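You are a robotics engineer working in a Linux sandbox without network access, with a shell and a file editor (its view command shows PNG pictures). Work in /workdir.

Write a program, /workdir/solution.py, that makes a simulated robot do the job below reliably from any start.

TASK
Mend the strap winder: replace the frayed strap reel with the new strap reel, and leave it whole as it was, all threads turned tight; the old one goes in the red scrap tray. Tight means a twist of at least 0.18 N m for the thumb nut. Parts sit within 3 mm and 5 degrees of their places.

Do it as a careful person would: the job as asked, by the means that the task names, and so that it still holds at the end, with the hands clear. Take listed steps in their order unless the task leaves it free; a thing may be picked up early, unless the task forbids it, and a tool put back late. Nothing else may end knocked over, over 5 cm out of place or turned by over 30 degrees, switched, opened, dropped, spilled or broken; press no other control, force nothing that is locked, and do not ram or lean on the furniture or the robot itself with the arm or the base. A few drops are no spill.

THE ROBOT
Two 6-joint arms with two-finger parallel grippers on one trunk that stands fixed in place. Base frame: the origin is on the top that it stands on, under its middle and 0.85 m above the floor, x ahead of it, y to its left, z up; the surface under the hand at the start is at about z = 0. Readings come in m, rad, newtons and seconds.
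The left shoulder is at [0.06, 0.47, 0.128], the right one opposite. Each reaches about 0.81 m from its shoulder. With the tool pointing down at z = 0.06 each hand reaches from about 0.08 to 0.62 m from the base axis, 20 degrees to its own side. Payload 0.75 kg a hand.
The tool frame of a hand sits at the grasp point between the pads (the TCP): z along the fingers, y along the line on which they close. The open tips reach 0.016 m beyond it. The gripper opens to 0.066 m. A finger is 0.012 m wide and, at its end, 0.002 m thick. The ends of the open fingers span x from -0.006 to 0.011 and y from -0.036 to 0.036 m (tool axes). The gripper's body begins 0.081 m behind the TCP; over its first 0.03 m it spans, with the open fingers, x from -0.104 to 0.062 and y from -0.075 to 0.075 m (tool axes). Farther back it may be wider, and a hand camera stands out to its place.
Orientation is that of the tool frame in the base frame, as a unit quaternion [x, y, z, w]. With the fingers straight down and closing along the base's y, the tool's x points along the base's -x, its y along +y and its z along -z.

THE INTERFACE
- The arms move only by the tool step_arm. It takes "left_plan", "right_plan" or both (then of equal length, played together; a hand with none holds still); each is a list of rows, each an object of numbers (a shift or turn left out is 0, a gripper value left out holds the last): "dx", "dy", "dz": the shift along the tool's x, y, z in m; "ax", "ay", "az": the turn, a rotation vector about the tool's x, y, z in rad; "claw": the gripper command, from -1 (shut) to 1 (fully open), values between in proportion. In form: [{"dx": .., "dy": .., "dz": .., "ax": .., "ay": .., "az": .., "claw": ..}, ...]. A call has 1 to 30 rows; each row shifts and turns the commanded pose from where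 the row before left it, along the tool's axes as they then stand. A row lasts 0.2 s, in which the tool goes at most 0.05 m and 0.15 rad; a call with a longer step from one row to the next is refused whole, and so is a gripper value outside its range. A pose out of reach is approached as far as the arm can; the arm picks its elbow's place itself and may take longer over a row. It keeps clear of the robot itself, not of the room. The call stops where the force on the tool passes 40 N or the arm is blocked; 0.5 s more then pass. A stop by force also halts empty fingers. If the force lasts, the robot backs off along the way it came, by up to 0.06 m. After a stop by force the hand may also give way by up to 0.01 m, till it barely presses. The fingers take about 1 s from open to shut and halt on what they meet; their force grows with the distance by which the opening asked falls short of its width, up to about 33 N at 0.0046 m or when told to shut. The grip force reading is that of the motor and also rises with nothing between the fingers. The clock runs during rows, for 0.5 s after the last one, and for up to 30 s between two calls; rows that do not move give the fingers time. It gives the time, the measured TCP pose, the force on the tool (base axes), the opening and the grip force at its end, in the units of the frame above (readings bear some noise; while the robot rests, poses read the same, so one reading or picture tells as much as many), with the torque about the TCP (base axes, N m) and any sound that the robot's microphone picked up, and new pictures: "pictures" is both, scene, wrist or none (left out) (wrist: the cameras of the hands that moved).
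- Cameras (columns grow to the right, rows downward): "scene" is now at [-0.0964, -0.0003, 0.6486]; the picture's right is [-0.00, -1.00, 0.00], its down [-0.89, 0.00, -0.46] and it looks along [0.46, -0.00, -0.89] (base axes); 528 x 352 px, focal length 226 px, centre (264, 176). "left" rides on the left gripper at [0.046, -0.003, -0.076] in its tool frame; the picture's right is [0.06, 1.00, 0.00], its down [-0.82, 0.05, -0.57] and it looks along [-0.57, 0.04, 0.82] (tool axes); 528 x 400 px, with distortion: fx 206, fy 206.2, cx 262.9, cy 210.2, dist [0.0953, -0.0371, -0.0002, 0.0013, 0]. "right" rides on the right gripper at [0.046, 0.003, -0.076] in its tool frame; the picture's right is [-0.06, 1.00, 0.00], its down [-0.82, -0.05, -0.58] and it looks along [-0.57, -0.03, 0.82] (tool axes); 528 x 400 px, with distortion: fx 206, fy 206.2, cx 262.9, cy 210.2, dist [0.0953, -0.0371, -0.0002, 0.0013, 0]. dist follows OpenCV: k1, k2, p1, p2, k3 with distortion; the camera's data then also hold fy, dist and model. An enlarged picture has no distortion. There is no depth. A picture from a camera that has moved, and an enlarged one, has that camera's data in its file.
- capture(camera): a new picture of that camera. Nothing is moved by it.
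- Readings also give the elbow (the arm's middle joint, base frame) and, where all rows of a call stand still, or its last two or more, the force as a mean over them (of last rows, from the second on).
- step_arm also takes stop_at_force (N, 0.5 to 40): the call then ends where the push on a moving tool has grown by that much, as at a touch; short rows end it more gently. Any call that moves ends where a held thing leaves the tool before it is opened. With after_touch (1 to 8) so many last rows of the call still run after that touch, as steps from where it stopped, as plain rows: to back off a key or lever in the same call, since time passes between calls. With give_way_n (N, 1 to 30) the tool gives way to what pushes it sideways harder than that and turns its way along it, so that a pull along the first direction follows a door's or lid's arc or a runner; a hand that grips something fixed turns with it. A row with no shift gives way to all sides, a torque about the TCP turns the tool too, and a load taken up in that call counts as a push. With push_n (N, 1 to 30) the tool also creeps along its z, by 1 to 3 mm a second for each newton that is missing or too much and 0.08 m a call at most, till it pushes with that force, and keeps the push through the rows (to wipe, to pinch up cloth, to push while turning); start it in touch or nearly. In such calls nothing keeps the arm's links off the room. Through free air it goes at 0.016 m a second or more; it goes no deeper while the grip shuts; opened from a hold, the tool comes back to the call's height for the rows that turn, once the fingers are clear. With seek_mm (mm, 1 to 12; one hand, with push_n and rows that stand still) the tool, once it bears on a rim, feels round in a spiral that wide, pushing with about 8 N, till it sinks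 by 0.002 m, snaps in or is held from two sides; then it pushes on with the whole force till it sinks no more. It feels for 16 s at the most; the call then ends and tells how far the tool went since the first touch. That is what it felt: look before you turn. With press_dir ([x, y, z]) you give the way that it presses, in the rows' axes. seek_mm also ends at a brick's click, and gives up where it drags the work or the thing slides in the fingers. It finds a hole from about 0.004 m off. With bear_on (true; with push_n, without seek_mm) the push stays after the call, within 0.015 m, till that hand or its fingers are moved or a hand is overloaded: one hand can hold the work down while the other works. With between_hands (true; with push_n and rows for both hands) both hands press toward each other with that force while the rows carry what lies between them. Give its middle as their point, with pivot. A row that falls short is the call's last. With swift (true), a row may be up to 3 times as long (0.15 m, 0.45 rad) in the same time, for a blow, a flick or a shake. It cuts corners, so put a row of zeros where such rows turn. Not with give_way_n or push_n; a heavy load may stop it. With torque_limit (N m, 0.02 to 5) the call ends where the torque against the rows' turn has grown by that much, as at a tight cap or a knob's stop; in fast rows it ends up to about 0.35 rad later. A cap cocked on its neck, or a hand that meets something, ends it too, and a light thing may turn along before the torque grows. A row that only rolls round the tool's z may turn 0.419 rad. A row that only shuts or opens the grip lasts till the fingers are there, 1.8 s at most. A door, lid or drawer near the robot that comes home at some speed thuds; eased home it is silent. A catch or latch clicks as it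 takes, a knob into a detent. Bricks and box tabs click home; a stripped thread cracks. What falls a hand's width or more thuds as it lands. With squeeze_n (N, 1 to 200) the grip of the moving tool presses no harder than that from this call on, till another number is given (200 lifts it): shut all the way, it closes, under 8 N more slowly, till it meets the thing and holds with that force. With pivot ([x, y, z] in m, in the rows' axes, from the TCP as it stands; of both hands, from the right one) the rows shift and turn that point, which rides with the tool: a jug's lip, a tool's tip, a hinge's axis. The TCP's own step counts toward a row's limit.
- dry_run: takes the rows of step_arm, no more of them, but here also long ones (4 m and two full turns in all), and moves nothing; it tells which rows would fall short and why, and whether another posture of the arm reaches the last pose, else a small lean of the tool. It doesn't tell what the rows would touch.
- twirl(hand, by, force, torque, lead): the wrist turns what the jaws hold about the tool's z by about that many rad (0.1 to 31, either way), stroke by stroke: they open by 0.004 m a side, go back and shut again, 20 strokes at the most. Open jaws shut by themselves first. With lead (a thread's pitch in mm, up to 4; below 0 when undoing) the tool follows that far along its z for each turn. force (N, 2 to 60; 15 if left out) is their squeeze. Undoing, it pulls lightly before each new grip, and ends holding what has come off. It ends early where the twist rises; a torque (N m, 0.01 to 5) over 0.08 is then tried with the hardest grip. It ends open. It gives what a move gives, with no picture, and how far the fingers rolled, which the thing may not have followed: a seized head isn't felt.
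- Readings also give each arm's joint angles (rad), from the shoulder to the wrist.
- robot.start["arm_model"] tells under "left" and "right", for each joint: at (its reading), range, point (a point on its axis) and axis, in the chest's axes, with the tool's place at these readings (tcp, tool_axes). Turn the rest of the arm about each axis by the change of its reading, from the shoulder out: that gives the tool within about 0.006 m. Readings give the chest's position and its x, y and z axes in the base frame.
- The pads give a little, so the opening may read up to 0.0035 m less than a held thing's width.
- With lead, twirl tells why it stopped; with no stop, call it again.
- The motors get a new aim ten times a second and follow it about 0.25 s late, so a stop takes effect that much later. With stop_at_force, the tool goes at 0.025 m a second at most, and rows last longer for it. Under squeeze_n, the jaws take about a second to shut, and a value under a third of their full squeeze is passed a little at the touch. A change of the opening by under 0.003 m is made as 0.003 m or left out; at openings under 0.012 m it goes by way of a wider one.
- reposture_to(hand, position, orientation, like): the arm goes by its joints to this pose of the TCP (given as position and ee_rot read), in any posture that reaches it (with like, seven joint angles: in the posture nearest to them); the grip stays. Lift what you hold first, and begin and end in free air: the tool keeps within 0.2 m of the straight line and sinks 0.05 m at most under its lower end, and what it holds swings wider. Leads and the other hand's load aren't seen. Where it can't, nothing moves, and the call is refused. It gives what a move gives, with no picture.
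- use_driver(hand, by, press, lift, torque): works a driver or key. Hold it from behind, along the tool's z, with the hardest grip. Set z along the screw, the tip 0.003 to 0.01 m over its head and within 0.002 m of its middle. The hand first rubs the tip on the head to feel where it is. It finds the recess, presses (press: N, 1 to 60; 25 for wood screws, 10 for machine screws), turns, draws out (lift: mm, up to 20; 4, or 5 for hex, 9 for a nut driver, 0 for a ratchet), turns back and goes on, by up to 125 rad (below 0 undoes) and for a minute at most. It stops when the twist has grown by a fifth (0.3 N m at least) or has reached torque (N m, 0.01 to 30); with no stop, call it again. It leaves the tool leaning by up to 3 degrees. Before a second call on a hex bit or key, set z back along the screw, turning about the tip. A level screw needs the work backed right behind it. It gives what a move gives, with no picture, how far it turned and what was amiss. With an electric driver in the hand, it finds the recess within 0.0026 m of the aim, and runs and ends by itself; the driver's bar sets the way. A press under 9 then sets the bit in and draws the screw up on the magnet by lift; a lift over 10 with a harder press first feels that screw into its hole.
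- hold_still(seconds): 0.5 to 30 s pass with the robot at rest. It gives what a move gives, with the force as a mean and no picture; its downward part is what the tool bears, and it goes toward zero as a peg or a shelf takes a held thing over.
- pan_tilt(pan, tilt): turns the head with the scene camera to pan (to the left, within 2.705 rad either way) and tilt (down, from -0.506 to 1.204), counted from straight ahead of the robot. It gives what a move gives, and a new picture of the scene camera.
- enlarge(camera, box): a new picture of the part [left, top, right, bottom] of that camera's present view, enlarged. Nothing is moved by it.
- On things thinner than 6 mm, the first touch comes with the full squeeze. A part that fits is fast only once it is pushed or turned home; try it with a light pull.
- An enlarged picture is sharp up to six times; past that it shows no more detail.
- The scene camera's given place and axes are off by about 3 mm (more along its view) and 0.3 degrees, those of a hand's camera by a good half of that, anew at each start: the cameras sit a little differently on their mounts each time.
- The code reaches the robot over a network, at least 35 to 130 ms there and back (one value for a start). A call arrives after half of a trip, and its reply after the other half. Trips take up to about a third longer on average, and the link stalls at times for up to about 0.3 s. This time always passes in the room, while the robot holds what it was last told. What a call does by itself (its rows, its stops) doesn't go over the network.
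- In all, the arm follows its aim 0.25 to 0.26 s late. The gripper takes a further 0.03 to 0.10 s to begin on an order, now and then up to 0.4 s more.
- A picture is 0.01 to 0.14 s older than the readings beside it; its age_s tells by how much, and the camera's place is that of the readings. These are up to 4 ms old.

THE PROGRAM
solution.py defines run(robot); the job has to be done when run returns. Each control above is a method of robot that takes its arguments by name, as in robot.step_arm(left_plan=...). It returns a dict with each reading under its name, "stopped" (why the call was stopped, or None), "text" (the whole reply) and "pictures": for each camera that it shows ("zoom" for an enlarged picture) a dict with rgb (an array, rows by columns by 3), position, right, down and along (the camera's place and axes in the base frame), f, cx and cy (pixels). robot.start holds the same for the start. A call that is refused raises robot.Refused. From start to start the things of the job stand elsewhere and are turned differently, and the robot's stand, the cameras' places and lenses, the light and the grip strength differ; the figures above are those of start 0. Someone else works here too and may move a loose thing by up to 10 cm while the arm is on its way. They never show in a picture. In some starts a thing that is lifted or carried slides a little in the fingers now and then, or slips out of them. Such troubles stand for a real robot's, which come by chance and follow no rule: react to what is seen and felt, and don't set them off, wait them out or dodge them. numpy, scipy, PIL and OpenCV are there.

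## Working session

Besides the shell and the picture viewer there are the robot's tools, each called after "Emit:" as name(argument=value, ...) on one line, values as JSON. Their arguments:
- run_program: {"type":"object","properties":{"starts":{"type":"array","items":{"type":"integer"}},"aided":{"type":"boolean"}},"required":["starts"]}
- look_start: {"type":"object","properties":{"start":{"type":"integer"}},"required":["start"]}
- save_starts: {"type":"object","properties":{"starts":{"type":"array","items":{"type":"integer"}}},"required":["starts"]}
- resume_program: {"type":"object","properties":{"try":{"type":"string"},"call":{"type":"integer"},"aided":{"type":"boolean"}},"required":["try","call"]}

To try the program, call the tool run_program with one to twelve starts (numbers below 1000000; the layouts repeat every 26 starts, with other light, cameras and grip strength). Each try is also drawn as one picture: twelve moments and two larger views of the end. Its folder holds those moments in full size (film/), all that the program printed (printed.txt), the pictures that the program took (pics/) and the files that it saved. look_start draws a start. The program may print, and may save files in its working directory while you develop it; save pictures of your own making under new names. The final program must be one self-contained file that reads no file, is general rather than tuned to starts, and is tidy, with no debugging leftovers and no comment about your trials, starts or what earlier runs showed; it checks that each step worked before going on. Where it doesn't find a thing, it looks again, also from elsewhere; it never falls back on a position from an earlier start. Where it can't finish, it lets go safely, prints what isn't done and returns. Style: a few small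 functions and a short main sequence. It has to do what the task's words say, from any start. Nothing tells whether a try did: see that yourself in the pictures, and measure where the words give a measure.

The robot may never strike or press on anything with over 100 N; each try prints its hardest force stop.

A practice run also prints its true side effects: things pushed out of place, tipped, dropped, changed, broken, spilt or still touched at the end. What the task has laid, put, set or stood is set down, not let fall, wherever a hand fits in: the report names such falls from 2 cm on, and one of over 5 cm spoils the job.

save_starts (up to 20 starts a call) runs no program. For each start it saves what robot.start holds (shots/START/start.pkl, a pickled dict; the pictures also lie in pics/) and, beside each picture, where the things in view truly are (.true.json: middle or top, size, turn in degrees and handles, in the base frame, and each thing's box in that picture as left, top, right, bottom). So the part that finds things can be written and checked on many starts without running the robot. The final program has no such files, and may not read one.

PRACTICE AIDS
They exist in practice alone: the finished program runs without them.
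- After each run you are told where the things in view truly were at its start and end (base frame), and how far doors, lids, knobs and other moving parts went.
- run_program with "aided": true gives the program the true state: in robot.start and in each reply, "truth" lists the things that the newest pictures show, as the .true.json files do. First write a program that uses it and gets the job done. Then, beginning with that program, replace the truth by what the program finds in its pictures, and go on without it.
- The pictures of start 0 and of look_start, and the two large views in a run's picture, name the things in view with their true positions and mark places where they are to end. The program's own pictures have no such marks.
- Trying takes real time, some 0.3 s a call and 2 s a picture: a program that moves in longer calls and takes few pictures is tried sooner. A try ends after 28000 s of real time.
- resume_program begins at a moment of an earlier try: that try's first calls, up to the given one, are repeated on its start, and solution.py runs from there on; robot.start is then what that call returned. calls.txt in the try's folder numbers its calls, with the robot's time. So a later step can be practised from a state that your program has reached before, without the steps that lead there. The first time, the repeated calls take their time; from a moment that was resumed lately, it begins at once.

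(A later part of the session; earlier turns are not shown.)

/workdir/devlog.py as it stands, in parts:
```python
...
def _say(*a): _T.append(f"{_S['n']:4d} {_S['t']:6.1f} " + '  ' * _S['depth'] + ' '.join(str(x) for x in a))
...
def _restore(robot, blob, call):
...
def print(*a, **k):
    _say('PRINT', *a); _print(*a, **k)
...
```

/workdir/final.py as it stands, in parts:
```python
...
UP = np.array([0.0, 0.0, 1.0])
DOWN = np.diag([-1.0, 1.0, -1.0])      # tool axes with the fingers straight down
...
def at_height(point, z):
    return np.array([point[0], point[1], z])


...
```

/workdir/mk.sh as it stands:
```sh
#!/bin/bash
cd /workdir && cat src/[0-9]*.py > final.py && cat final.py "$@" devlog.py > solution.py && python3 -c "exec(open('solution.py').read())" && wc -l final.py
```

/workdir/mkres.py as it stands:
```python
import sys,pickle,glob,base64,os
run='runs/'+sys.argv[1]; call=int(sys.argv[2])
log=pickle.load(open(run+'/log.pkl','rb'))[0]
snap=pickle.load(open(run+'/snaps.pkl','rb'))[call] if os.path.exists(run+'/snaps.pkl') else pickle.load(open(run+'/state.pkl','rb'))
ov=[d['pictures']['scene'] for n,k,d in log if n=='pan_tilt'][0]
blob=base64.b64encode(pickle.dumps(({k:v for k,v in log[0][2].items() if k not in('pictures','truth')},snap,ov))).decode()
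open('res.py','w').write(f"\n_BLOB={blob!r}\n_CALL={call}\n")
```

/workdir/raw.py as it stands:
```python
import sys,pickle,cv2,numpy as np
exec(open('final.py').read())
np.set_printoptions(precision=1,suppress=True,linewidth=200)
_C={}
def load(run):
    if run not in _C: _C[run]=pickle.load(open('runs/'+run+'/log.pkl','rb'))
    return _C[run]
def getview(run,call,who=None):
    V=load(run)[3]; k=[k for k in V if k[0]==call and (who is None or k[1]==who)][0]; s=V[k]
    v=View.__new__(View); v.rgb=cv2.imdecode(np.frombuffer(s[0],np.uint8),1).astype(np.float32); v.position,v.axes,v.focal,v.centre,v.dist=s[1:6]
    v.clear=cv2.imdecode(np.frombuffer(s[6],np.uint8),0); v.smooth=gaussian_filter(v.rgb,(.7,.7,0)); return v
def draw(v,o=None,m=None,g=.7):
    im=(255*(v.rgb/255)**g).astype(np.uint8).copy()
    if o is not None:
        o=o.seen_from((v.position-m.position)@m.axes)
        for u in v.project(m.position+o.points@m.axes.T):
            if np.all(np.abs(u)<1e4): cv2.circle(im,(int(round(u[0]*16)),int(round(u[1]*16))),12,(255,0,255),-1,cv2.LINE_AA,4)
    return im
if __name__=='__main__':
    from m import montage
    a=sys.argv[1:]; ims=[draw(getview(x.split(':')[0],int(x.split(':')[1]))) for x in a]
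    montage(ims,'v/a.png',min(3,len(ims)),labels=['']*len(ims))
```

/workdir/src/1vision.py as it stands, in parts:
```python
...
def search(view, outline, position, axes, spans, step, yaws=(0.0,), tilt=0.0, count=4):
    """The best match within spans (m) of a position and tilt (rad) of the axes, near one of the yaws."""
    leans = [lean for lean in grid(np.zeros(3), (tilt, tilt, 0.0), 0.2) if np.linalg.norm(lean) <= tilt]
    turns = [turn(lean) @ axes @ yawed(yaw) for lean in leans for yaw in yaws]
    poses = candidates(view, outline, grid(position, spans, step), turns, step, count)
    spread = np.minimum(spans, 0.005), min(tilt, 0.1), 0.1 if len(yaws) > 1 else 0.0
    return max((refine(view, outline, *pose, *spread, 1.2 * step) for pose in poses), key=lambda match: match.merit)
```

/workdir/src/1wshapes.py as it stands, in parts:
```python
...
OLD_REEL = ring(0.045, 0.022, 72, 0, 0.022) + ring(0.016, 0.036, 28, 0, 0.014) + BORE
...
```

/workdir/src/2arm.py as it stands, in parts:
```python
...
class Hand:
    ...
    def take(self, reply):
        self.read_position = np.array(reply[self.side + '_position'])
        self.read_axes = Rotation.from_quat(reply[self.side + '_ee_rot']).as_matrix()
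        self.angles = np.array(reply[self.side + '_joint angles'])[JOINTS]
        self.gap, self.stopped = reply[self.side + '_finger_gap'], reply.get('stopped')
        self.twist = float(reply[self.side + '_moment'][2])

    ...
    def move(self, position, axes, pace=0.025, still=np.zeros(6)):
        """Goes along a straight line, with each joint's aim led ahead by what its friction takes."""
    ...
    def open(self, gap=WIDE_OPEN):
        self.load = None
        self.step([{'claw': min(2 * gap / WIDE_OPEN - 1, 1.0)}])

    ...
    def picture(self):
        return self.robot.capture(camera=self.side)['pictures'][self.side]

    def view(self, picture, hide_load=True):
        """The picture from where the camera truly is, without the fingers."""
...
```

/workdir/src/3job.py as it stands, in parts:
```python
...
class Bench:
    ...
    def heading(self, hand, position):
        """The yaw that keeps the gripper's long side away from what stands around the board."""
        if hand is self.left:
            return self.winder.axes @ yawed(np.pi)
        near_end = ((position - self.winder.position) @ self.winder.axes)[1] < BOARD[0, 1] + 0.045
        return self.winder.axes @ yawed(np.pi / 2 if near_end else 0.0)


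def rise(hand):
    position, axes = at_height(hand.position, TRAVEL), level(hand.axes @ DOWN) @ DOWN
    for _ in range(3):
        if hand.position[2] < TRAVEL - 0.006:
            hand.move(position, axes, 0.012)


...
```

Emit:
run_program(starts=[100,101,102,103,104,105])

```text
start 100: the program ran to its end; ended at 467 s after 282 calls; force stops 0; side effects: none; picture: runs/029_start100/film.png
truly, at the start (base frame, m): new strap reel middle [0.396, -0.192, 0.027], turned -23.0 degrees; winder cover middle [0.363, -0.03, 0.056], turned -90.0 degrees; thumb nut middle [0.363, -0.011, 0.076], turned -90.0 degrees; red scrap tray top [0.395, 0.17, 0.013], turned -90.0 degrees; stain spray trigger middle [0.503, 0.153, 0.183], turned to -0.0 degrees (shut 0.0, open 18.0); scrap tray middle [0.395, 0.17, 0.02], turned -90.0 degrees; winder case middle [0.363, -0.03, 0.045], turned -90.0 degrees; stain spray middle [0.535, 0.158, 0.118], turned -170.0 degrees; winder board middle [0.333, -0.03, 0.012], turned -90.0 degrees; rechargeable battery middle [0.498, -0.16, 0.025], turned -90.0 degrees; rechargeable battery middle [0.51, -0.13, 0.025], turned -90.0 degrees; rechargeable battery middle [0.51, -0.19, 0.025], turned -90.0 degrees; rechargeable battery middle [0.498, -0.22, 0.025], turned -90.0 degrees; sprayer trigger button middle [0.63, -0.038, 0.21], slid to -0.0 (shut 0.0, open 0.004); sprayer pump handle middle [0.63, 0.02, 0.241], slid to 0.0 (shut 0.0, open 0.09); grater drum middle [0.38, -0.43, 0.135], turned to 0.0 degrees (shut 0.0, open 360.0)
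truly, at the end (base frame, m): new strap reel middle [0.361, -0.012, 0.031], turned -23.0 degrees; winder cover middle [0.362, -0.03, 0.056], turned -90.0 degrees; thumb nut middle [0.362, -0.012, 0.076], turned 23.0 degrees; frayed strap reel middle [0.397, 0.169, 0.031], turned -90.0 degrees; red scrap tray top [0.395, 0.17, 0.013], turned -90.0 degrees; soap flaker crank middle [0.293, -0.43, 0.098], turned to 0.0 degrees (shut 0.0, open 360.0); flake drawer middle [0.371, -0.43, 0.027], slid to 0.0 (shut 0.0, open 0.08); scrubbing brush middle [0.27, 0.57, 0.019], turned -70.0 degrees; strap winder leaflet middle [0.474, 0.478, 0.133], turned -90.0 degrees; scrap tray middle [0.395, 0.17, 0.02], turned -90.0 degrees; stain spray trigger middle [0.503, 0.153, 0.183], turned to -0.0 degrees (shut 0.0, open 18.0); rechargeable battery middle [0.498, -0.22, 0.025], turned -90.0 degrees; rechargeable battery middle [0.51, -0.19, 0.025], turned -90.0 degrees; winder case middle [0.362, -0.031, 0.045], turned -90.0 degrees; rechargeable battery middle [0.498, -0.16, 0.025], turned -90.0 degrees; winder board middle [0.333, -0.03, 0.012], turned -90.0 degrees
truly, parts that move: stain spray trigger turns from 0 (shut) to 18 (open) degrees: -0 at the start, -0 to -0 on the way, -0 at the end; sprayer trigger button slides from 0 (shut) to 4 (open) mm: -0 at the start, -0 to -0 on the way, -0 at the end; sprayer pump handle slides from 0 (shut) to 90 (open) mm: 0 at the start, 0 to 0 on the way, 0 at the end; grater drum turns from 0 (shut) to 360 (open) degrees: 0 at the start, 0 to 0 on the way, 0 at the end; soap flaker crank turns from 0 (shut) to 360 (open) degrees: 0 at the start, 0 to 0 on the way, 0 at the end; flake drawer slides from 0 (shut) to 80 (open) mm: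 0 at the start, 0 to 0 on the way, 0 at the end; first charger contact slides from 0 (shut) to 4 (open) mm: -0 at the start, -0 to -0 on the way, -0 at the end; charger lid turns from 0 (shut) to 100 (open) degrees: -0 at the start, -0 to -0 on the way, -0 at the end
Trouble: the frayed reel slipped out of the fingers.
The winder is mended.

start 101: the program ran to its end; ended at 470 s after 261 calls; force stops 0; side effects: none; picture: runs/029_start101/film.png
truly, at the start (base frame, m): new strap reel middle [0.406, -0.297, 0.027], turned -74.0 degrees; winder cover middle [0.363, -0.03, 0.056], turned -90.0 degrees; thumb nut middle [0.363, -0.011, 0.076], turned -90.0 degrees; red scrap tray top [0.395, 0.17, 0.013], turned -90.0 degrees; stain spray trigger middle [0.503, 0.153, 0.183], turned to -0.0 degrees (shut 0.0, open 18.0); grater drum middle [0.38, -0.43, 0.135], turned to 0.0 degrees (shut 0.0, open 360.0); winder case middle [0.363, -0.03, 0.045], turned -90.0 degrees; scrap tray middle [0.395, 0.17, 0.02], turned -90.0 degrees; winder board middle [0.333, -0.03, 0.012], turned -90.0 degrees; stain spray middle [0.535, 0.158, 0.118], turned -170.0 degrees; soap flaker crank middle [0.293, -0.43, 0.098], turned to 0.0 degrees (shut 0.0, open 360.0); rechargeable battery middle [0.498, -0.22, 0.025], turned -90.0 degrees; rechargeable battery middle [0.498, -0.16, 0.025], turned -90.0 degrees; rechargeable battery middle [0.51, -0.19, 0.025], turned -90.0 degrees; rechargeable battery middle [0.51, -0.13, 0.025], turned -90.0 degrees; flake drawer middle [0.371, -0.43, 0.027], slid to 0.0 (shut 0.0, open 0.08)
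truly, at the end (base frame, m): new strap reel middle [0.363, -0.01, 0.031], turned -165.0 degrees; winder cover middle [0.362, -0.029, 0.056], turned -90.0 degrees; thumb nut middle [0.362, -0.01, 0.076], turned 41.0 degrees; frayed strap reel middle [0.396, 0.17, 0.031], turned -89.0 degrees; red scrap tray top [0.395, 0.17, 0.013], turned -90.0 degrees; soap flaker crank middle [0.293, -0.43, 0.098], turned to 0.0 degrees (shut 0.0, open 360.0); grater drum middle [0.38, -0.43, 0.135], turned to 0.0 degrees (shut 0.0, open 360.0); flake drawer middle [0.371, -0.43, 0.027], slid to 0.0 (shut 0.0, open 0.08); scrubbing brush middle [0.27, 0.57, 0.019], turned -70.0 degrees; strap winder leaflet middle [0.474, 0.478, 0.133], turned -90.0 degrees; scrap tray middle [0.395, 0.17, 0.02], turned -90.0 degrees; stain spray trigger middle [0.503, 0.153, 0.183], turned to -0.0 degrees (shut 0.0, open 18.0); rechargeable battery middle [0.498, -0.22, 0.025], turned -90.0 degrees; rechargeable battery middle [0.51, -0.19, 0.025], turned -90.0 degrees; rechargeable battery middle [0.498, -0.16, 0.025], turned -90.0 degrees; winder case middle [0.362, -0.029, 0.045], turned -90.0 degrees
truly, parts that move: stain spray trigger turns from 0 (shut) to 18 (open) degrees: -0 at the start, -0 to -0 on the way, -0 at the end; grater drum turns from 0 (shut) to 360 (open) degrees: 0 at the start, 0 to 0 on the way, 0 at the end; soap flaker crank turns from 0 (shut) to 360 (open) degrees: 0 at the start, 0 to 0 on the way, 0 at the end; flake drawer slides from 0 (shut) to 80 (open) mm: 0 at the start, 0 to 0 on the way, 0 at the end; sprayer trigger button slides from 0 (shut) to 4 (open) mm: -0 at the start, -0 to -0 on the way, -0 at the end; sprayer pump handle slides from 0 (shut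) to 90 (open) mm: 0 at the start, 0 to 0 on the way, 0 at the end; charger lid turns from 0 (shut) to 100 (open) degrees: -0 at the start, -0 to -0 on the way, -0 at the end; first charger contact slides from 0 (shut) to 4 (open) mm: -0 at the start, -0 to -0 on the way, -0 at the end
The winder is mended.

start 102: the program ran to its end; ended at 682 s after 203 calls; force stops 0; side effects: none; picture: runs/029_start102/film.png
truly, at the start (base frame, m): new strap reel middle [0.254, -0.282, 0.027], turned 152.0 degrees; winder cover middle [0.313, -0.08, 0.056], turned -90.0 degrees; thumb nut middle [0.313, -0.061, 0.076], turned -90.0 degrees; red scrap tray top [0.345, 0.12, 0.013], turned -90.0 degrees; stain spray trigger middle [0.453, 0.103, 0.183], turned to -0.0 degrees (shut 0.0, open 18.0); stain spray middle [0.485, 0.108, 0.118], turned -170.0 degrees; scrap tray middle [0.345, 0.12, 0.02], turned -90.0 degrees; rechargeable battery middle [0.448, -0.21, 0.025], turned -90.0 degrees; rechargeable battery middle [0.448, -0.27, 0.025], turned -90.0 degrees; rechargeable battery middle [0.46, -0.24, 0.025], turned -90.0 degrees; rechargeable battery middle [0.46, -0.18, 0.025], turned -90.0 degrees; winder case middle [0.313, -0.08, 0.045], turned -90.0 degrees; sprayer trigger button middle [0.58, -0.088, 0.21], slid to -0.0 (shut 0.0, open 0.004); sprayer pump handle middle [0.58, -0.03, 0.241], slid to 0.0 (shut 0.0, open 0.09); grater drum middle [0.33, -0.48, 0.135], turned to 0.0 degrees (shut 0.0, open 360.0); winder board middle [0.283, -0.08, 0.012], turned -90.0 degrees
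truly, at the end (base frame, m): new strap reel middle [0.254, -0.282, 0.027], turned 152.0 degrees; winder cover middle [0.174, -0.144, 0.02], turned -89.0 degrees; thumb nut middle [0.342, -0.235, 0.018], turned 37.0 degrees; frayed strap reel middle [0.311, -0.033, 0.056], turned -164.0 degrees; red scrap tray top [0.345, 0.12, 0.013], turned -90.0 degrees; soap flaker crank middle [0.243, -0.48, 0.098], turned to 0.0 degrees (shut 0.0, open 360.0); flake drawer middle [0.321, -0.48, 0.027], slid to 0.0 (shut 0.0, open 0.08); strap winder leaflet middle [0.424, 0.428, 0.133], turned -90.0 degrees; scrubbing brush middle [0.22, 0.52, 0.019], turned -70.0 degrees; rechargeable battery middle [0.448, -0.27, 0.025], turned -90.0 degrees; rechargeable battery middle [0.46, -0.24, 0.025], turned -90.0 degrees; stain spray trigger middle [0.453, 0.103, 0.183], turned to -0.0 degrees (shut 0.0, open 18.0); scrap tray middle [0.345, 0.12, 0.02], turned -90.0 degrees; rechargeable battery middle [0.448, -0.21, 0.025], turned -90.0 degrees; winder case middle [0.312, -0.08, 0.045], turned -90.0 degrees; winder board middle [0.283, -0.08, 0.012], turned -90.0 degrees
truly, parts that move: stain spray trigger turns from 0 (shut) to 18 (open) degrees: -0 at the start, -0 to -0 on the way, -0 at the end; sprayer trigger button slides from 0 (shut) to 4 (open) mm: -0 at the start, -0 to -0 on the way, -0 at the end; sprayer pump handle slides from 0 (shut) to 90 (open) mm: 0 at the start, 0 to 0 on the way, 0 at the end; grater drum turns from 0 (shut) to 360 (open) degrees: 0 at the start, 0 to 0 on the way, 0 at the end; charger lid turns from 0 (shut) to 100 (open) degrees: -0 at the start, -0 to -0 on the way, -0 at the end; soap flaker crank turns from 0 (shut) to 360 (open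) degrees: 0 at the start, 0 to 0 on the way, 0 at the end; flake drawer slides from 0 (shut) to 80 (open) mm: 0 at the start, 0 to 0 on the way, 0 at the end; shutter crank turns from 0 (shut) to 360 (open) degrees: 0 at the start, 0 to 0 on the way, 0 at the end
Trouble: the frayed reel slipped out of the fingers.
Trouble: the frayed reel was not found.
Trouble: the frayed reel was not found.
Trouble: the frayed reel was not found.
Trouble: the frayed reel was not found.
Trouble: the frayed reel was not found.
Trouble: the frayed reel could not be put in its place.
Not done: scrap old reel, fit new reel, fit cover, fit and tighten nut

start 103: the program ran to its end; ended at 698 s after 216 calls; force stops 0; side effects: none; picture: runs/029_start103/film.png
truly, at the start (base frame, m): new strap reel middle [0.373, -0.182, 0.027], turned 76.0 degrees; winder cover middle [0.363, -0.03, 0.056], turned -90.0 degrees; thumb nut middle [0.363, -0.011, 0.076], turned -90.0 degrees; red scrap tray top [0.395, 0.17, 0.013], turned -90.0 degrees; stain spray trigger middle [0.503, 0.153, 0.183], turned to -0.0 degrees (shut 0.0, open 18.0); winder case middle [0.363, -0.03, 0.045], turned -90.0 degrees; winder board middle [0.333, -0.03, 0.012], turned -90.0 degrees; scrap tray middle [0.395, 0.17, 0.02], turned -90.0 degrees; stain spray middle [0.535, 0.158, 0.118], turned -170.0 degrees; rechargeable battery middle [0.498, -0.16, 0.025], turned -90.0 degrees; rechargeable battery middle [0.51, -0.13, 0.025], turned -90.0 degrees; rechargeable battery middle [0.498, -0.22, 0.025], turned -90.0 degrees; rechargeable battery middle [0.51, -0.19, 0.025], turned -90.0 degrees; sprayer pump handle middle [0.63, 0.02, 0.241], slid to 0.0 (shut 0.0, open 0.09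); grater drum middle [0.38, -0.43, 0.135], turned to 0.0 degrees (shut 0.0, open 360.0); soap flaker crank middle [0.293, -0.43, 0.098], turned to 0.0 degrees (shut 0.0, open 360.0)
truly, at the end (base frame, m): new strap reel middle [0.373, -0.182, 0.027], turned 76.0 degrees; winder cover middle [0.223, -0.139, 0.02], turned -87.0 degrees; thumb nut middle [0.083, -0.013, 0.009], turned 80.0 degrees; frayed strap reel middle [0.183, 0.009, 0.018], turned -34.0 degrees; red scrap tray top [0.396, 0.17, 0.013], turned -90.0 degrees; soap flaker crank middle [0.293, -0.43, 0.098], turned to 0.0 degrees (shut 0.0, open 360.0); grater drum middle [0.38, -0.43, 0.135], turned to 0.0 degrees (shut 0.0, open 360.0); flake drawer middle [0.371, -0.43, 0.027], slid to 0.0 (shut 0.0, open 0.08); scrubbing brush middle [0.27, 0.57, 0.019], turned -70.0 degrees; strap winder leaflet middle [0.474, 0.478, 0.133], turned -90.0 degrees; scrap tray middle [0.396, 0.17, 0.02], turned -90.0 degrees; stain spray trigger middle [0.503, 0.153, 0.183], turned to -0.0 degrees (shut 0.0, open 18.0); rechargeable battery middle [0.498, -0.22, 0.025], turned -90.0 degrees; rechargeable battery middle [0.51, -0.19, 0.025], turned -90.0 degrees; rechargeable battery middle [0.498, -0.16, 0.025], turned -90.0 degrees; stain spray middle [0.535, 0.158, 0.118], turned -170.0 degrees
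truly, parts that move: stain spray trigger turns from 0 (shut) to 18 (open) degrees: -0 at the start, -0 to -0 on the way, -0 at the end; sprayer pump handle slides from 0 (shut) to 90 (open) mm: 0 at the start, 0 to 0 on the way, 0 at the end; grater drum turns from 0 (shut) to 360 (open) degrees: 0 at the start, 0 to 0 on the way, 0 at the end; soap flaker crank turns from 0 (shut) to 360 (open) degrees: 0 at the start, 0 to 0 on the way, 0 at the end; sprayer trigger button slides from 0 (shut) to 4 (open) mm: -0 at the start, -0 to -0 on the way, -0 at the end; flake drawer slides from 0 (shut) to 80 (open) mm: 0 at the start, 0 to 0 on the way, 0 at the end; first charger contact slides from 0 (shut) to 4 (open) mm: -0 at the start, -0 to -0 on the way, -0 at the end
Trouble: the frayed reel slipped out of the fingers.
Trouble: the frayed reel slipped out of the fingers.
Trouble: the frayed reel was not found.
Trouble: the frayed reel was not found.
Trouble: the frayed reel was not found.
Trouble: the frayed reel was not found.
Trouble: the frayed reel could not be put in its place.
Not done: scrap old reel, fit new reel, fit cover, fit and tighten nut

start 104: the program ran to its end; ended at 447 s after 263 calls; force stops 0; side effects: none; picture: runs/029_start104/film.png
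truly, at the start (base frame, m): new strap reel middle [0.407, -0.259, 0.027], turned -61.0 degrees; winder cover middle [0.363, -0.08, 0.056], turned -90.0 degrees; thumb nut middle [0.363, -0.061, 0.076], turned -90.0 degrees; red scrap tray top [0.395, 0.12, 0.013], turned -90.0 degrees; stain spray trigger middle [0.503, 0.103, 0.183], turned to -0.0 degrees (shut 0.0, open 18.0); scrap tray middle [0.395, 0.12, 0.02], turned -90.0 degrees; stain spray middle [0.535, 0.108, 0.118], turned -170.0 degrees; winder case middle [0.363, -0.08, 0.045], turned -90.0 degrees; winder board middle [0.333, -0.08, 0.012], turned -90.0 degrees; sprayer pump handle middle [0.63, -0.03, 0.241], slid to 0.0 (shut 0.0, open 0.09); sprayer trigger button middle [0.63, -0.088, 0.21], slid to -0.0 (shut 0.0, open 0.004); rechargeable battery middle [0.498, -0.21, 0.025], turned -90.0 degrees; pressure sprayer middle [0.63, -0.037, 0.105], turned 90.0 degrees; rechargeable battery middle [0.51, -0.18, 0.025], turned -90.0 degrees; rechargeable battery middle [0.498, -0.27, 0.025], turned -90.0 degrees; rechargeable battery middle [0.51, -0.24, 0.025], turned -90.0 degrees
truly, at the end (base frame, m): new strap reel middle [0.362, -0.061, 0.031], turned -64.0 degrees; winder cover middle [0.362, -0.08, 0.056], turned -90.0 degrees; thumb nut middle [0.362, -0.061, 0.076], turned 21.0 degrees; frayed strap reel middle [0.388, 0.111, 0.031], turned -90.0 degrees; red scrap tray top [0.395, 0.12, 0.013], turned -90.0 degrees; soap flaker crank middle [0.293, -0.48, 0.098], turned to 0.0 degrees (shut 0.0, open 360.0); scrubbing brush middle [0.27, 0.52, 0.019], turned -70.0 degrees; flake drawer middle [0.371, -0.48, 0.027], slid to 0.0 (shut 0.0, open 0.08); strap winder leaflet middle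 [0.474, 0.428, 0.133], turned -90.0 degrees; scrap tray middle [0.395, 0.12, 0.02], turned -90.0 degrees; rechargeable battery middle [0.498, -0.27, 0.025], turned -90.0 degrees; winder case middle [0.362, -0.08, 0.045], turned -90.0 degrees; winder board middle [0.333, -0.08, 0.012], turned -90.0 degrees; stain spray trigger middle [0.503, 0.103, 0.183], turned to -0.0 degrees (shut 0.0, open 18.0); rechargeable battery middle [0.51, -0.24, 0.025], turned -90.0 degrees; water pitcher middle [0.286, 0.69, 0.085], turned -125.0 degrees
truly, parts that move: stain spray trigger turns from 0 (shut) to 18 (open) degrees: -0 at the start, -0 to -0 on the way, -0 at the end; sprayer pump handle slides from 0 (shut) to 90 (open) mm: 0 at the start, 0 to 0 on the way, 0 at the end; sprayer trigger button slides from 0 (shut) to 4 (open) mm: -0 at the start, -0 to -0 on the way, -0 at the end; soap flaker crank turns from 0 (shut) to 360 (open) degrees: 0 at the start, 0 to 0 on the way, 0 at the end; flake drawer slides from 0 (shut) to 80 (open) mm: 0 at the start, 0 to 0 on the way, 0 at the end; charger lid turns from 0 (shut) to 100 (open) degrees: -0 at the start, -0 to -0 on the way, -0 at the end; fourth charger contact slides from 0 (shut) to 4 (open) mm: -0 at the start, -0 to -0 on the way, -0 at the end; first charger contact slides from 0 (shut) to 4 (open) mm: -0 at the start, -0 to -0 on the way, -0 at the end
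The winder is mended.

start 105: the program ran to its end; ended at 474 s after 275 calls; force stops 0; side effects: none; picture: runs/029_start105/film.png
truly, at the start (base frame, m): new strap reel middle [0.36, -0.307, 0.027], turned 139.0 degrees; winder cover middle [0.313, -0.08, 0.056], turned -90.0 degrees; thumb nut middle [0.313, -0.061, 0.076], turned -90.0 degrees; red scrap tray top [0.345, 0.12, 0.013], turned -90.0 degrees; stain spray trigger middle [0.453, 0.103, 0.183], turned to -0.0 degrees (shut 0.0, open 18.0); stain spray middle [0.485, 0.108, 0.118], turned -170.0 degrees; scrap tray middle [0.345, 0.12, 0.02], turned -90.0 degrees; sprayer pump handle middle [0.58, -0.03, 0.241], slid to 0.0 (shut 0.0, open 0.09); winder case middle [0.313, -0.08, 0.045], turned -90.0 degrees; winder board middle [0.283, -0.08, 0.012], turned -90.0 degrees; sprayer trigger button middle [0.58, -0.088, 0.21], slid to -0.0 (shut 0.0, open 0.004); pressure sprayer middle [0.58, -0.037, 0.105], turned 90.0 degrees; rechargeable battery middle [0.46, -0.18, 0.025], turned -90.0 degrees; soap flaker crank middle [0.243, -0.48, 0.098], turned to 0.0 degrees (shut 0.0, open 360.0); descaling tablet middle [0.588, 0.18, 0.013], turned -90.0 degrees; rechargeable battery middle [0.448, -0.21, 0.025], turned -90.0 degrees
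truly, at the end (base frame, m): new strap reel middle [0.312, -0.06, 0.031], turned 139.0 degrees; winder cover middle [0.312, -0.079, 0.056], turned -90.0 degrees; thumb nut middle [0.312, -0.061, 0.076], turned 27.0 degrees; frayed strap reel middle [0.346, 0.119, 0.031], turned -90.0 degrees; red scrap tray top [0.345, 0.12, 0.013], turned -90.0 degrees; soap flaker crank middle [0.243, -0.48, 0.098], turned to 0.0 degrees (shut 0.0, open 360.0); flake drawer middle [0.321, -0.48, 0.027], slid to 0.0 (shut 0.0, open 0.08); scrubbing brush middle [0.22, 0.52, 0.019], turned -70.0 degrees; strap winder leaflet middle [0.424, 0.428, 0.133], turned -90.0 degrees; rechargeable battery middle [0.448, -0.27, 0.025], turned -90.0 degrees; stain spray trigger middle [0.453, 0.103, 0.183], turned to -0.0 degrees (shut 0.0, open 18.0); scrap tray middle [0.345, 0.12, 0.02], turned -90.0 degrees; rechargeable battery middle [0.46, -0.24, 0.025], turned -90.0 degrees; rechargeable battery middle [0.448, -0.21, 0.025], turned -90.0 degrees; winder case middle [0.312, -0.08, 0.045], turned -90.0 degrees; winder board middle [0.283, -0.08, 0.012], turned -90.0 degrees
truly, parts that move: stain spray trigger turns from 0 (shut) to 18 (open) degrees: -0 at the start, -0 to -0 on the way, -0 at the end; sprayer pump handle slides from 0 (shut) to 90 (open) mm: 0 at the start, 0 to 0 on the way, 0 at the end; sprayer trigger button slides from 0 (shut) to 4 (open) mm: -0 at the start, -0 to -0 on the way, -0 at the end; soap flaker crank turns from 0 (shut) to 360 (open) degrees: 0 at the start, 0 to 0 on the way, 0 at the end; flake drawer slides from 0 (shut) to 80 (open) mm: 0 at the start, 0 to 0 on the way, 0 at the end; charger lid turns from 0 (shut) to 100 (open) degrees: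 -0 at the start, -0 to -0 on the way, -0 at the end; fourth charger contact slides from 0 (shut) to 4 (open) mm: -0 at the start, -0 to -0 on the way, -0 at the end
The winder is mended.
```

```bash
cd /workdir && for s in 102 103; do echo == $s; grep -n -A60 " scrap_old_reel" runs/029_start$s/trace.txt | sed 's/  */ /g' | cut -c1-150 | grep -v "mv . .*xxx" | head -$([ $s = 102 ] && echo 22 || echo 52); done; ls runs/029_start102/film
```

```text
== 102
100: 85 148.2 scrap_old_reel 
101- 85 148.2 pick right frayed reel
102- 86 150.3 mv r [310.9 -58.5 137. ] err [-0.5 1.1 -1.5] [-0.2 0.4 -0.1] F [-2.6 -4.9 -0.9] gap 0.0631
103- 87 150.3 see align OPEN_CASE q0.91 s0.79 at [310.7 -58.3 9.1] d [-0.2 0.1 0.1] rot [ 0. -0.1 0.3] 
104- 87 150.3 see sight OLD_REEL q0.89 s1.00 at [310.9 -58.4 13.2] d [-0. 0.1 0.2] rot [ 0.5 -0.3 -0. ] 
105- 89 153.4 mv r [313. -58.9 77.2] err [-1. 2.3 1.7] [ 0.2 -0.1 0.2] F [-0.2 0.9 1.8] gap 0.053
106- 90 153.4 see align OPEN_CASE q0.77 s0.65 at [311.6 -58. 8.9] d [ 0.7 0.5 -0.1] rot [ 0.2 0.3 -0. ] 
107- 90 153.4 see sight OLD_REEL q0.90 s0.88 at [310.9 -58.6 13.1] d [-0. -0.2 -0.1] rot [-0.4 -0.4 -0. ] 
108- 91 155.6 mv r [312.9 -58.6 53.1] err [-0.3 0.4 0.9] [-0. 0.1 0.3] F [0.9 1.1 1. ] gap 0.053
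109- 92 156.8 shut 0.0314 30.6 Mz -0.06 at [312.2 -59. 51.9]
110- 92 156.8 put_aside right
111- 92 156.8 carry right [180.5 -4.5 9. ] 
112- 93 159.2 mv r [312.2 -59. 137. ] err [-0.4 -1.5 -7.2] [-1. 0.5 -0. ] F [-0.6 -0.1 -4. ] gap 0.0314
113- 94 160.2 mv r [312.2 -59. 137. ] err [-0.1 0.8 -1.4] [ 0.1 0.3 -0.1] F [-0.9 0.2 -4.6] gap 0.0314
114- 95 162.0 STOP stopped in row 4 (right hand): the held thing left the tool; the commanded pose is now the measured one
115- 95 162.0 mv r [182.3 -4.9 137. ] err [ 50.3 -18.4 1.1] [ 0.9 -0.7 0.1] F [ 0.9 1.3 -0.5] gap 0.0
116- 95 162.0 PRINT Trouble: the frayed reel slipped out of the fingers.
117- 95 162.0 pick right frayed reel
118- 95 162.0 find_again right frayed reel
119- 97 164.9 mv r [267.9 -38.4 200. ] err [ 2.7 -4.6 -6.5] [-0.2 0.3 -0. ] F [-2.1 -1.2 -1.1] gap 0.0656
120- 98 164.9 see find_again OLD_REEL q0.49 s0.89 at [272.8 -82.7 92.6] d [ 4.9 -44.3 52.6] rot [-19.7 33.2 -2.8] FAIL
121- 98 164.9 find right frayed reel 
== 103
99: 84 152.9 scrap_old_reel 
100- 84 152.9 pick right frayed reel
101- 85 155.3 mv r [366.8 -12.4 137. ] err [ 2.2 0.6 -0.7] [-0.4 0.2 -0. ] F [-4.6 -6.5 -1.3] gap 0.063
102- 86 155.3 see align OPEN_CASE q0.91 s0.80 at [367.1 -12.7 9.1] d [ 0.3 -0.3 0.1] rot [-0. 0. 0.5] 
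103- 86 155.3 see sight OLD_REEL q0.89 s1.00 at [366.7 -12.4 13.2] d [-0.1 0. 0.2] rot [-0.2 -0. -0. ] 
104- 88 158.6 mv r [369.2 -12.2 77.2] err [ 0. 0.1 -1.5] [-0.1 -0. -0.2] F [1. 1.3 0.5] gap 0.0531
105- 89 158.6 see align OPEN_CASE q0.99 s0.65 at [367. -12.4 9.1] d [0.2 0. 0.1] rot [-0. -0.1 -0.8] 
106- 89 158.6 see sight OLD_REEL q0.91 s0.88 at [366.9 -12.4 13.1] d [ 0.1 0. -0.2] rot [ 0.3 -0.2 0. ] 
107- 90 160.7 mv r [369.2 -12.4 53.1] err [ 0.1 -0.4 0.3] [ 0. -0.2 0.1] F [1.9 1.2 1.2] gap 0.0531
108- 91 161.9 shut 0.0315 33.4 Mz 0.01 at [369. -12.5 52.3]
109- 91 161.9 put_aside right
110- 91 161.9 carry right [226.8 -1.8 9. ] 
111- 92 164.3 mv r [369. -12.5 137. ] err [-0.7 -1.1 -6.3] [-0.5 0.1 -0.4] F [-2.6 -4.3 -4. ] gap 0.0315
112- 93 165.4 mv r [369. -12.5 137. ] err [0.5 0.2 5.4] [ 0.1 -0.4 -0. ] F [-4.8 -6.5 -2.6] gap 0.0315
113- 94 167.4 mv r [229.1 -1.9 137. ] err [-3.6 1.8 -7.4] [-0.4 -0.2 0.7] F [ 3.2 6.3 -0.5] gap 0.0315
114- 95 167.4 see inspect OLD_REEL q0.95 s0.69 at [223. -0.7 90.3] d [-0.4 -0.4 -0.1] rot [-0.1 0.3 -0. ] 
115- 95 167.4 set_down right [226.8 -1.8 9. ] 
116- 96 169.3 mv r [229.3 -1.6 88.4] err [ 1.2 -0.5 4.1] [ 0.2 -0.2 0.1] F [-0.1 1.8 0. ] gap 0.0315
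117- 96 169.3 lower right [226.8 -1.8 9. ] 
118- 97 171.1 mv r [229.3 -1.6 80.4] err [ 1.3 -0.7 1.2] [ 0.4 -0.1 -0.2] F [ 0.7 -0.1 -0.1] gap 0.0315
119- 98 172.9 mv r [229.3 -1.6 69.6] err [ 1.3 -0.2 0.7] [-0. 0.2 -0.1] F [ 0.2 -0.3 -0.6] gap 0.0315
120- 99 174.8 mv r [229.3 -1.6 58.4] err [-0.1 0.9 -1. ] [-0. -0.1 -0.1] F [ 0.5 0.6 -0.4] gap 0.0315
121- 100 176.2 mv r [229.3 -1.6 50.4] err [-0.4 -0.4 0.5] [ 0.1 -0.1 -0.1] F [ 0.2 0.4 -1.5] gap 0.0315
122- 101 179.2 touch r (0.0,) at [229. -1.2 47.8] load [226.7 -1.2 8.4] F [0. 0.7 2.5]
123- 101 179.2 -> -0.6
124- 101 179.2 let_go right
125- 103 182.6 mv r [228.6 0.3 137. ] err [-0.8 -1.9 -3. ] [-0.2 0.1 -0. ] F [-0.6 0.1 -2.4] gap 0.0513
126- 104 186.5 mv r [ 200. -350. 250.] err [-0.8 -2.2 2.8] [ 1.3 -0.1 0. ] F [0.9 3.4 1.7] gap 0.0513
127- 104 186.5 calibrate left
128- 105 189.7 mv l [392.3 170.5 160. ] err [-1.2 -0.3 -5.4] [ 1. 0.9 -0.1] F [-2.7 2.2 -1. ] gap 0.066
129- 106 189.7 see align TRAY q1.00 s0.90 at [389. 172.1 12.7] d [-13.3 1.6 3.7] rot [-0.2 2.9 0.9] 
130- 107 191.1 mv l [402.3 170.5 137. ] err [ 0.7 -1.5 -0.8] [-0.1 -0.2 0.1] F [-1.9 -0.4 0.7] gap 0.066
131- 108 191.1 see align TRAY q1.00 s0.88 at [402.5 170.4 8.7] d [ 0.2 -0. -0.3] rot [ 0.1 -0.2 0. ] 
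132- 108 191.1 pick left frayed reel
133- 109 194.2 mv l [226.7 -1.2 137. ] err [-1.8 2.7 1.6] [ 0.2 -0. -0.4] F [-1.1 5.3 -0.7] gap 0.066
134- 110 194.2 see sight OLD_REEL q0.99 s1.00 at [230.6 6.2 8.2] d [ 3.9 7.4 -0.3] rot [0.7 0.2 0. ] 
135- 112 197.3 mv l [228.1 5. 72.2] err [ 2.2 0.1 -2.3] [-0.2 -0.5 0.1] F [ 1.3 -1.2 0.3] gap 0.0531
136- 113 197.3 see sight OLD_REEL q0.94 s0.88 at [230. 5. 8.] d [-0.5 -1.1 -0.2] rot [ 0. -0.2 -0. ] 
137- 114 199.3 mv l [227.4 4.3 48. ] err [0.1 0.1 1.7] [ 0.1 -0.2 -0.1] F [0.9 0.1 2. ] gap 0.0531
138- 115 200.5 shut 0.0315 32.9 Mz 0.05 at [227.1 5.2 47.1]
139- 115 200.5 put_in_tray left
140- 115 200.5 carry left [402.3 170.5 9. ] 
141- 116 202.9 mv l [227.1 5.2 137. ] err [ 0.4 0.2 -6.1] [1. 0.7 0.3] F [-0.1 -0.4 -3.4] gap 0.0315
142- 117 204.0 mv l [227.1 5.2 137. ] err [ 0.7 -0.2 -0.2] [-0.2 -0.4 -0.2] F [ 2.5 -6. -1.3] gap 0.0315
143- 118 206.5 STOP stopped in row 7 (left hand): the held thing left the tool; the commanded pose is now the measured one
144- 118 206.5 mv l [399.5 171.3 137. ] err [-60.7 -57.9 3.1] [-1. -0.3 -0. ] F [ 0.5 -0.5 0.5] gap 0.0
145- 118 206.5 PRINT Trouble: the frayed reel slipped out of the fingers.
146- 118 206.5 pick left frayed reel
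147- 118 206.5 find_again left frayed reel
148- 120 209.5 mv l [313.2 83.9 200. ] err [-4.2 -1. 0.5] [ 0.2 -0. -0. ] F [-2.1 3.5 -0.8] gap 0.0654
149- 121 209.5 see find_again OLD_REEL q0.89 s1.00 at [309.8 61. 35.5] d [ -3.4 -22.8 -4.5] rot [-40.1 -14.3 -1.2] 
150- 122 212.2 mv l [309.8 61. 137. ] err [ 2.3 -0.2 2. ] [-0.2 -0. -0. ] F [0.1 0.6 0.2] gap 0.0654
00_0s.png
01_22s.png
02_47s.png
03_79s.png
04_103s.png
05_131s.png
06_166s.png
07_243s.png
08_317s.png
09_440s.png
10_571s.png
11_682s.png
```

```bash
cd /workdir && sed -n 151,175p runs/029_start103/trace.txt | sed 's/  */ /g' | cut -c1-150; python3 raw.py 029_start102:98 029_start103:121 029_start103:123 029_start103:$(grep "see find_again" runs/029_start103/trace.txt | sed -n 2p | awk '{print $1}')
```

```text
 123 212.2 see sight OLD_REEL q0.87 s1.00 at [309.4 61.2 34.4] d [-0.4 0.2 -1.1] rot [ 0.8 -0.2 0.4] 
 125 215.8 mv l [293. 99.6 83. ] err [-0.8 0.2 1.1] [-0.2 -0.2 -0.4] F [ 2.1 -3.8 -0.3] gap 0.0525
 126 215.8 see sight OLD_REEL q0.93 s0.89 at [310.5 57.9 35.2] d [ 1.1 -3.3 0.8] rot [-0.6 0.7 -0.8] 
 127 217.9 mv l [299.9 82.8 64.8] err [-0.1 1. -0.8] [0.1 0.1 0.1] F [-3. 4. 2.1] gap 0.0525
 128 219.2 shut 0.0315 33.1 Mz -0.07 at [300.5 83. 64.8]
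 128 219.2 put_in_tray left
 128 219.2 carry left [402.3 170.5 9. ] 
 129 221.8 STOP stopped in row 8 (left hand): the held thing left the tool; the commanded pose is now the measured one
 129 221.8 mv l [300.5 83. 137. ] err [-0.6 0.9 -1.3] [0. 0.2 0.3] F [0.2 0.2 0.4] gap 0.0
 129 221.8 PRINT Trouble: the frayed reel slipped out of the fingers.
 129 221.8 pick left frayed reel
 129 221.8 find_again left frayed reel
 131 224.8 mv l [302.6 81.4 200. ] err [-1.6 1.1 -2.9] [0.6 0.7 0. ] F [-1.6 1.7 -2.3] gap 0.066
 132 224.8 see find_again OLD_REEL q0.30 s0.84 at [256.1 31.9 86.3] d [-46.5 -49.6 46.3] rot [ -7.5 -21.1 -1.5] FAIL
 132 224.8 find left frayed reel 
 133 224.8 see find OLD_REEL q0.60 s1.00 at [190.6 9.6 8.5] d [-112. -71.8 -31.5] rot [ 4.3 14.2 1. ] FAIL
 134 246.8 mv l [200. 350. 250.] err [-1. 3.4 -0.4] [-1.3 -0.8 -0.1] F [ 1. -1.9 0.6] gap 0.066
 135 246.8 see find OLD_REEL q0.59 s1.00 at [191. 9.6 7.7] d [-111.6 -71.8 -32.3] rot [ 4.3 14. 1. ] FAIL
 136 270.5 mv l [300. 200. 300.] err [ 3.2 -1.2 -4. ] [0.6 0.9 0.1] F [-2.3 2.1 -2.5] gap 0.066
 137 270.5 see find OLD_REEL q0.46 s1.00 at [331.1 -38.4 50.3] d [ 28.5 -119.8 10.3] rot [11.6 21.1 -0.2] FAIL
 138 289.0 mv l [300. 120. 300.] err [-1.1 -1.3 -0.3] [ 0.3 -0.1 -0. ] F [-1.7 4.9 -3.1] gap 0.066
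 139 289.0 see find OLD_REEL q0.54 s1.00 at [333.5 7.9 64.5] d [ 31. -73.5 24.5] rot [ 1.5 42.3 -0.5] FAIL
 140 308.6 mv l [300. 280. 300.] err [-2.5 3.1 0.5] [-0.4 -0.5 0.1] F [ 2.2 -2.2 2. ] gap 0.066
 141 308.6 see find OLD_REEL q0.47 s1.00 at [340.3 -8.9 50.6] d [ 37.7 -90.3 10.6] rot [-31.8 31.3 0.1] FAIL
 142 308.6 see find OLD_REEL q0.63 s1.00 at [ 317.4 -428.6 9. ] d [ -2.6 -328.6 -0. ] rot [ 0. 0. -0.] FAIL
```

View /workdir/v/a.png

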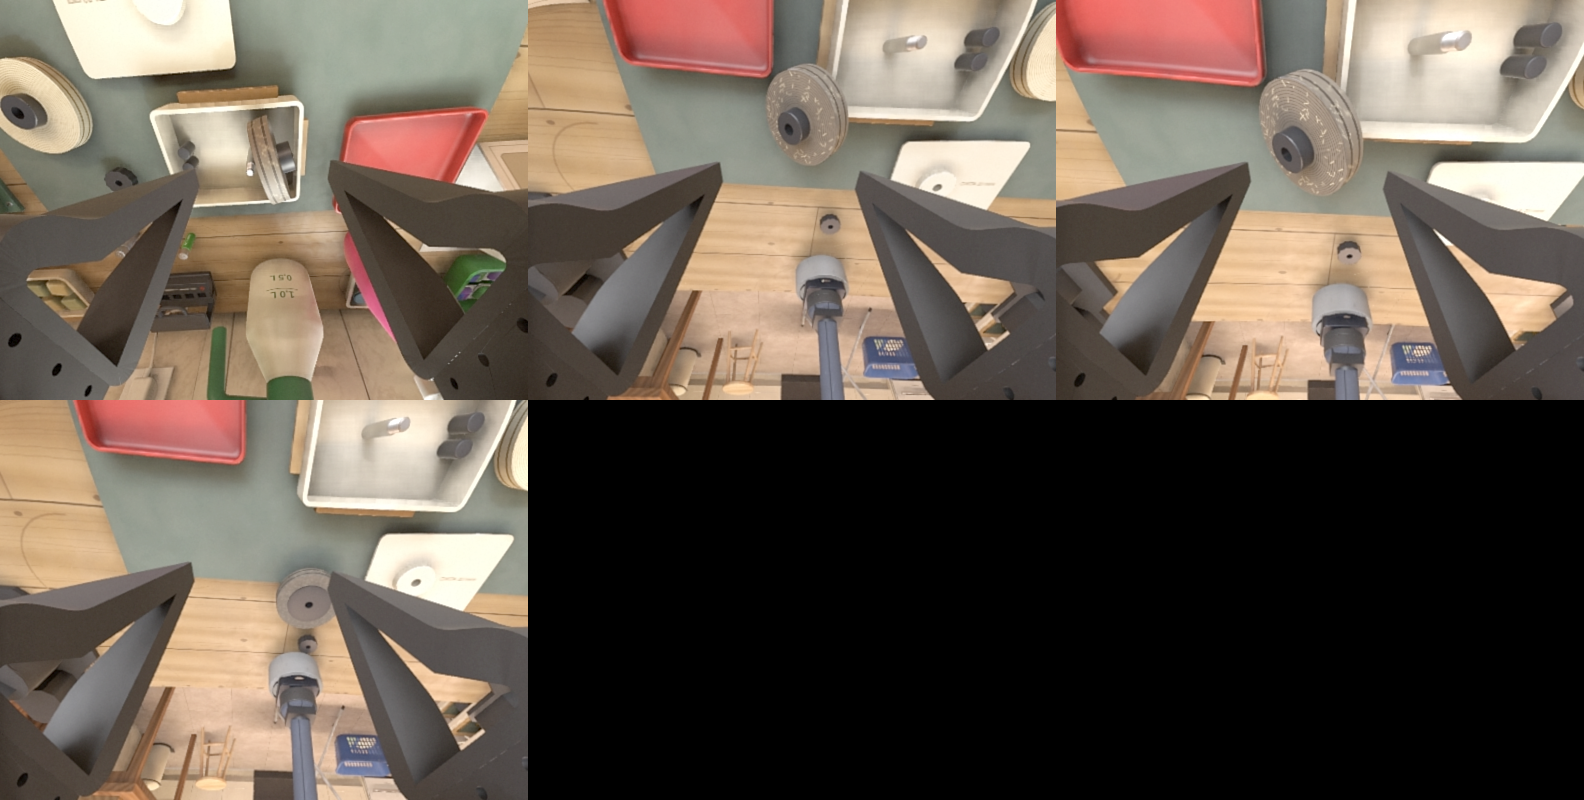

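```bash
cd /workdir && cat sc.py e15.py; grep -h "slipped" runs/02[01489]*/printed.txt | sort | uniq -c; sed -n '130,134p' runs/029_start103/calls.txt | cut -c1-100; python3 - <<'EOF'
import pickle
for r in ('029_start102','029_start103'): print(r,list(pickle.load(open(f'runs/{r}/snaps.pkl','rb'))))
import numpy as np
s=pickle.load(open('runs/029_start103/log.pkl','rb'))[0][0][2]
print(np.round(s['arm_model']['right']['range'],2).tolist())
EOF
```

```text
_PART='old_reel'; _OFFS=[(-d,.07*d) for d in (.008,.1,.08,.015,.03,.045,.06)]
def _truth(robot,name):
    robot.capture(camera='scene'); t=_S['truth'].get(name); return t and (np.array(t['centre'])*1000, t['yaw'], t['tilt'])
def _drop(b,H,part,offset,name):
    try:
        pick(b,H,part); rise(H); p,_=H.load_pose
        travel(H,*H.carrying(p+np.r_[offset,0],b.winder.axes))
        H.step([{'claw':1.0}]); H.step([{'claw':-1.0}])
    except Slipped: pass
    b.robot.hold_still(seconds=1); _say('DROPPED',np.array(offset)*1000,_truth(b.robot,name))
def run(robot):
    b=_restore(robot,_BLOB,_CALL); H=b.right; H.take(robot.start); H.aim=H.angles.copy()
    part=getattr(b,_PART); name={'cover':'winder cover','old_reel':'frayed strap reel','nut':'thumb nut'}[_PART]
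    for off in _OFFS:
        _drop(b,H,part,off,name)
        ok=attempt(b,transfer,H,part,put_on_stud if _PART=='nut' else fit); _say('RESULT',ok,_truth(robot,name),_truth(robot,'winder case'))
        if not ok: break
      4 Trouble: the frayed reel slipped out of the fingers.
      8 Trying again: the cover slipped out of the fingers.
      3 Trying again: the frayed reel slipped out of the fingers.
      2 Trying again: the new reel slipped out of the fingers.
      1 Trying again: the thumb nut slipped out of the fingers.
130 223.4 s step_arm
131 224.8 s step_arm
132 224.9 s capture
133 226.2 s enlarge
134 246.8 s step_arm
029_start102 [0, 12, 67, 85, 200, 202, 203]
029_start103 [0, 12, 66, 84, 213, 214, 216]
[[-3.05, 3.05], [-1.82, 1.22], [0.0, 0.0], [0.03, 3.11], [-3.05, 3.05], [-1.83, 2.2], [-3.05, 3.05]]
```

```bash
cd /workdir && sed -i "s/snap=pickle.load(open(run+'\/snaps.pkl','rb'))\[call\]/snap=pickle.load(open(run+'\/snaps.pkl','rb'))[int(sys.argv[-1])]/" mkres.py && cat > e16.py <<'EOF'
def _shot(b,H,p):
    search(H.view(H.picture()),OLD_REEL,p,np.eye(3),[.002]*3,.002,count=1); _say('TRUTH',_S['truth'].get('frayed strap reel'))
def run(robot):
    b=_restore(robot,_BLOB,_CALL)
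    for H in (b.left,b.right): H.take(robot.start); H.aim=H.angles.copy()
    H=b.left; p=np.array([.187,.008,0.])
    for h in (.2,.137,.09):
        H.move(at_height(p,h),b.heading(H,p)@DOWN); _shot(b,H,p)
    rise(H)
    out=at_height(p-H.chain.points[0],0); out/=np.linalg.norm(out)
    z=out*np.cos(.75)-UP*np.sin(.75); y=UP*np.cos(.75)+out*np.sin(.75)
    axes=np.c_[np.cross(y,z),y,z]
    if (axes[:,0]@H.axes[:,0])<0: axes=axes*[-1,-1,1]
    for d in (.16,.11,.08):
        H.move(p+UP*.02-z*d,axes); _shot(b,H,p); _say('J',H.angles.round(2).tolist())
    r=robot.enlarge(camera='left',box=[160,60,400,260]); _Im.fromarray(r['pictures']['zoom']['rgb']).save('zoom.png')
EOF
python3 mkres.py 029_start103 132 213 && ./mk.sh res.py e16.py
```

```text
1087 final.py
```

Emit:
resume_program(try="029_start103", call=132, aided=true)

```text
start 103: the program ran to its end; ended at 238 s after 14 calls; force stops 0; side effects: none; picture: runs/030_start103/film.png
truly, at the start (base frame, m): new strap reel middle [0.373, -0.182, 0.027], turned 76.0 degrees; winder cover middle [0.363, -0.03, 0.056], turned -90.0 degrees; thumb nut middle [0.363, -0.011, 0.076], turned -90.0 degrees; red scrap tray top [0.395, 0.17, 0.013], turned -90.0 degrees; stain spray trigger middle [0.503, 0.153, 0.183], turned to -0.0 degrees (shut 0.0, open 18.0); winder case middle [0.363, -0.03, 0.045], turned -90.0 degrees; winder board middle [0.333, -0.03, 0.012], turned -90.0 degrees; scrap tray middle [0.395, 0.17, 0.02], turned -90.0 degrees; stain spray middle [0.535, 0.158, 0.118], turned -170.0 degrees; rechargeable battery middle [0.498, -0.16, 0.025], turned -90.0 degrees; rechargeable battery middle [0.51, -0.13, 0.025], turned -90.0 degrees; rechargeable battery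 middle [0.498, -0.22, 0.025], turned -90.0 degrees; rechargeable battery middle [0.51, -0.19, 0.025], turned -90.0 degrees; sprayer pump handle middle [0.63, 0.02, 0.241], slid to 0.0 (shut 0.0, open 0.09); grater drum middle [0.38, -0.43, 0.135], turned to 0.0 degrees (shut 0.0, open 360.0); soap flaker crank middle [0.293, -0.43, 0.098], turned to 0.0 degrees (shut 0.0, open 360.0)
truly, at the end (base frame, m): new strap reel middle [0.373, -0.182, 0.027], turned 76.0 degrees; winder cover middle [0.223, -0.139, 0.02], turned -87.0 degrees; thumb nut middle [0.083, -0.013, 0.009], turned 80.0 degrees; frayed strap reel middle [0.183, 0.009, 0.018], turned -34.0 degrees; red scrap tray top [0.396, 0.17, 0.013], turned -90.0 degrees; soap flaker crank middle [0.293, -0.43, 0.098], turned to 0.0 degrees (shut 0.0, open 360.0); winder board middle [0.333, -0.03, 0.012], turned -90.0 degrees; winder case middle [0.363, -0.031, 0.045], turned -90.0 degrees; grater drum middle [0.38, -0.43, 0.135], turned to 0.0 degrees (shut 0.0, open 360.0); scrap tray middle [0.396, 0.17, 0.02], turned -90.0 degrees; flake drawer middle [0.371, -0.43, 0.027], slid to 0.0 (shut 0.0, open 0.08); stain spray trigger middle [0.503, 0.153, 0.183], turned to -0.0 degrees (shut 0.0, open 18.0); stain spray middle [0.535, 0.158, 0.118], turned -170.0 degrees; rechargeable battery middle [0.51, -0.13, 0.025], turned -90.0 degrees; rechargeable battery middle [0.498, -0.22, 0.025], turned -90.0 degrees; rechargeable battery middle [0.498, -0.16, 0.025], turned -90.0 degrees
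truly, parts that move: stain spray trigger turns from 0 (shut) to 18 (open) degrees: -0 at the start, -0 to -0 on the way, -0 at the end; sprayer pump handle slides from 0 (shut) to 90 (open) mm: 0 at the start, 0 to 0 on the way, 0 at the end; grater drum turns from 0 (shut) to 360 (open) degrees: 0 at the start, 0 to 0 on the way, 0 at the end; soap flaker crank turns from 0 (shut) to 360 (open) degrees: 0 at the start, 0 to 0 on the way, 0 at the end; sprayer trigger button slides from 0 (shut) to 4 (open) mm: -0 at the start, -0 to -0 on the way, -0 at the end; flake drawer slides from 0 (shut) to 80 (open) mm: 0 at the start, 0 to 0 on the way, 0 at the end
```

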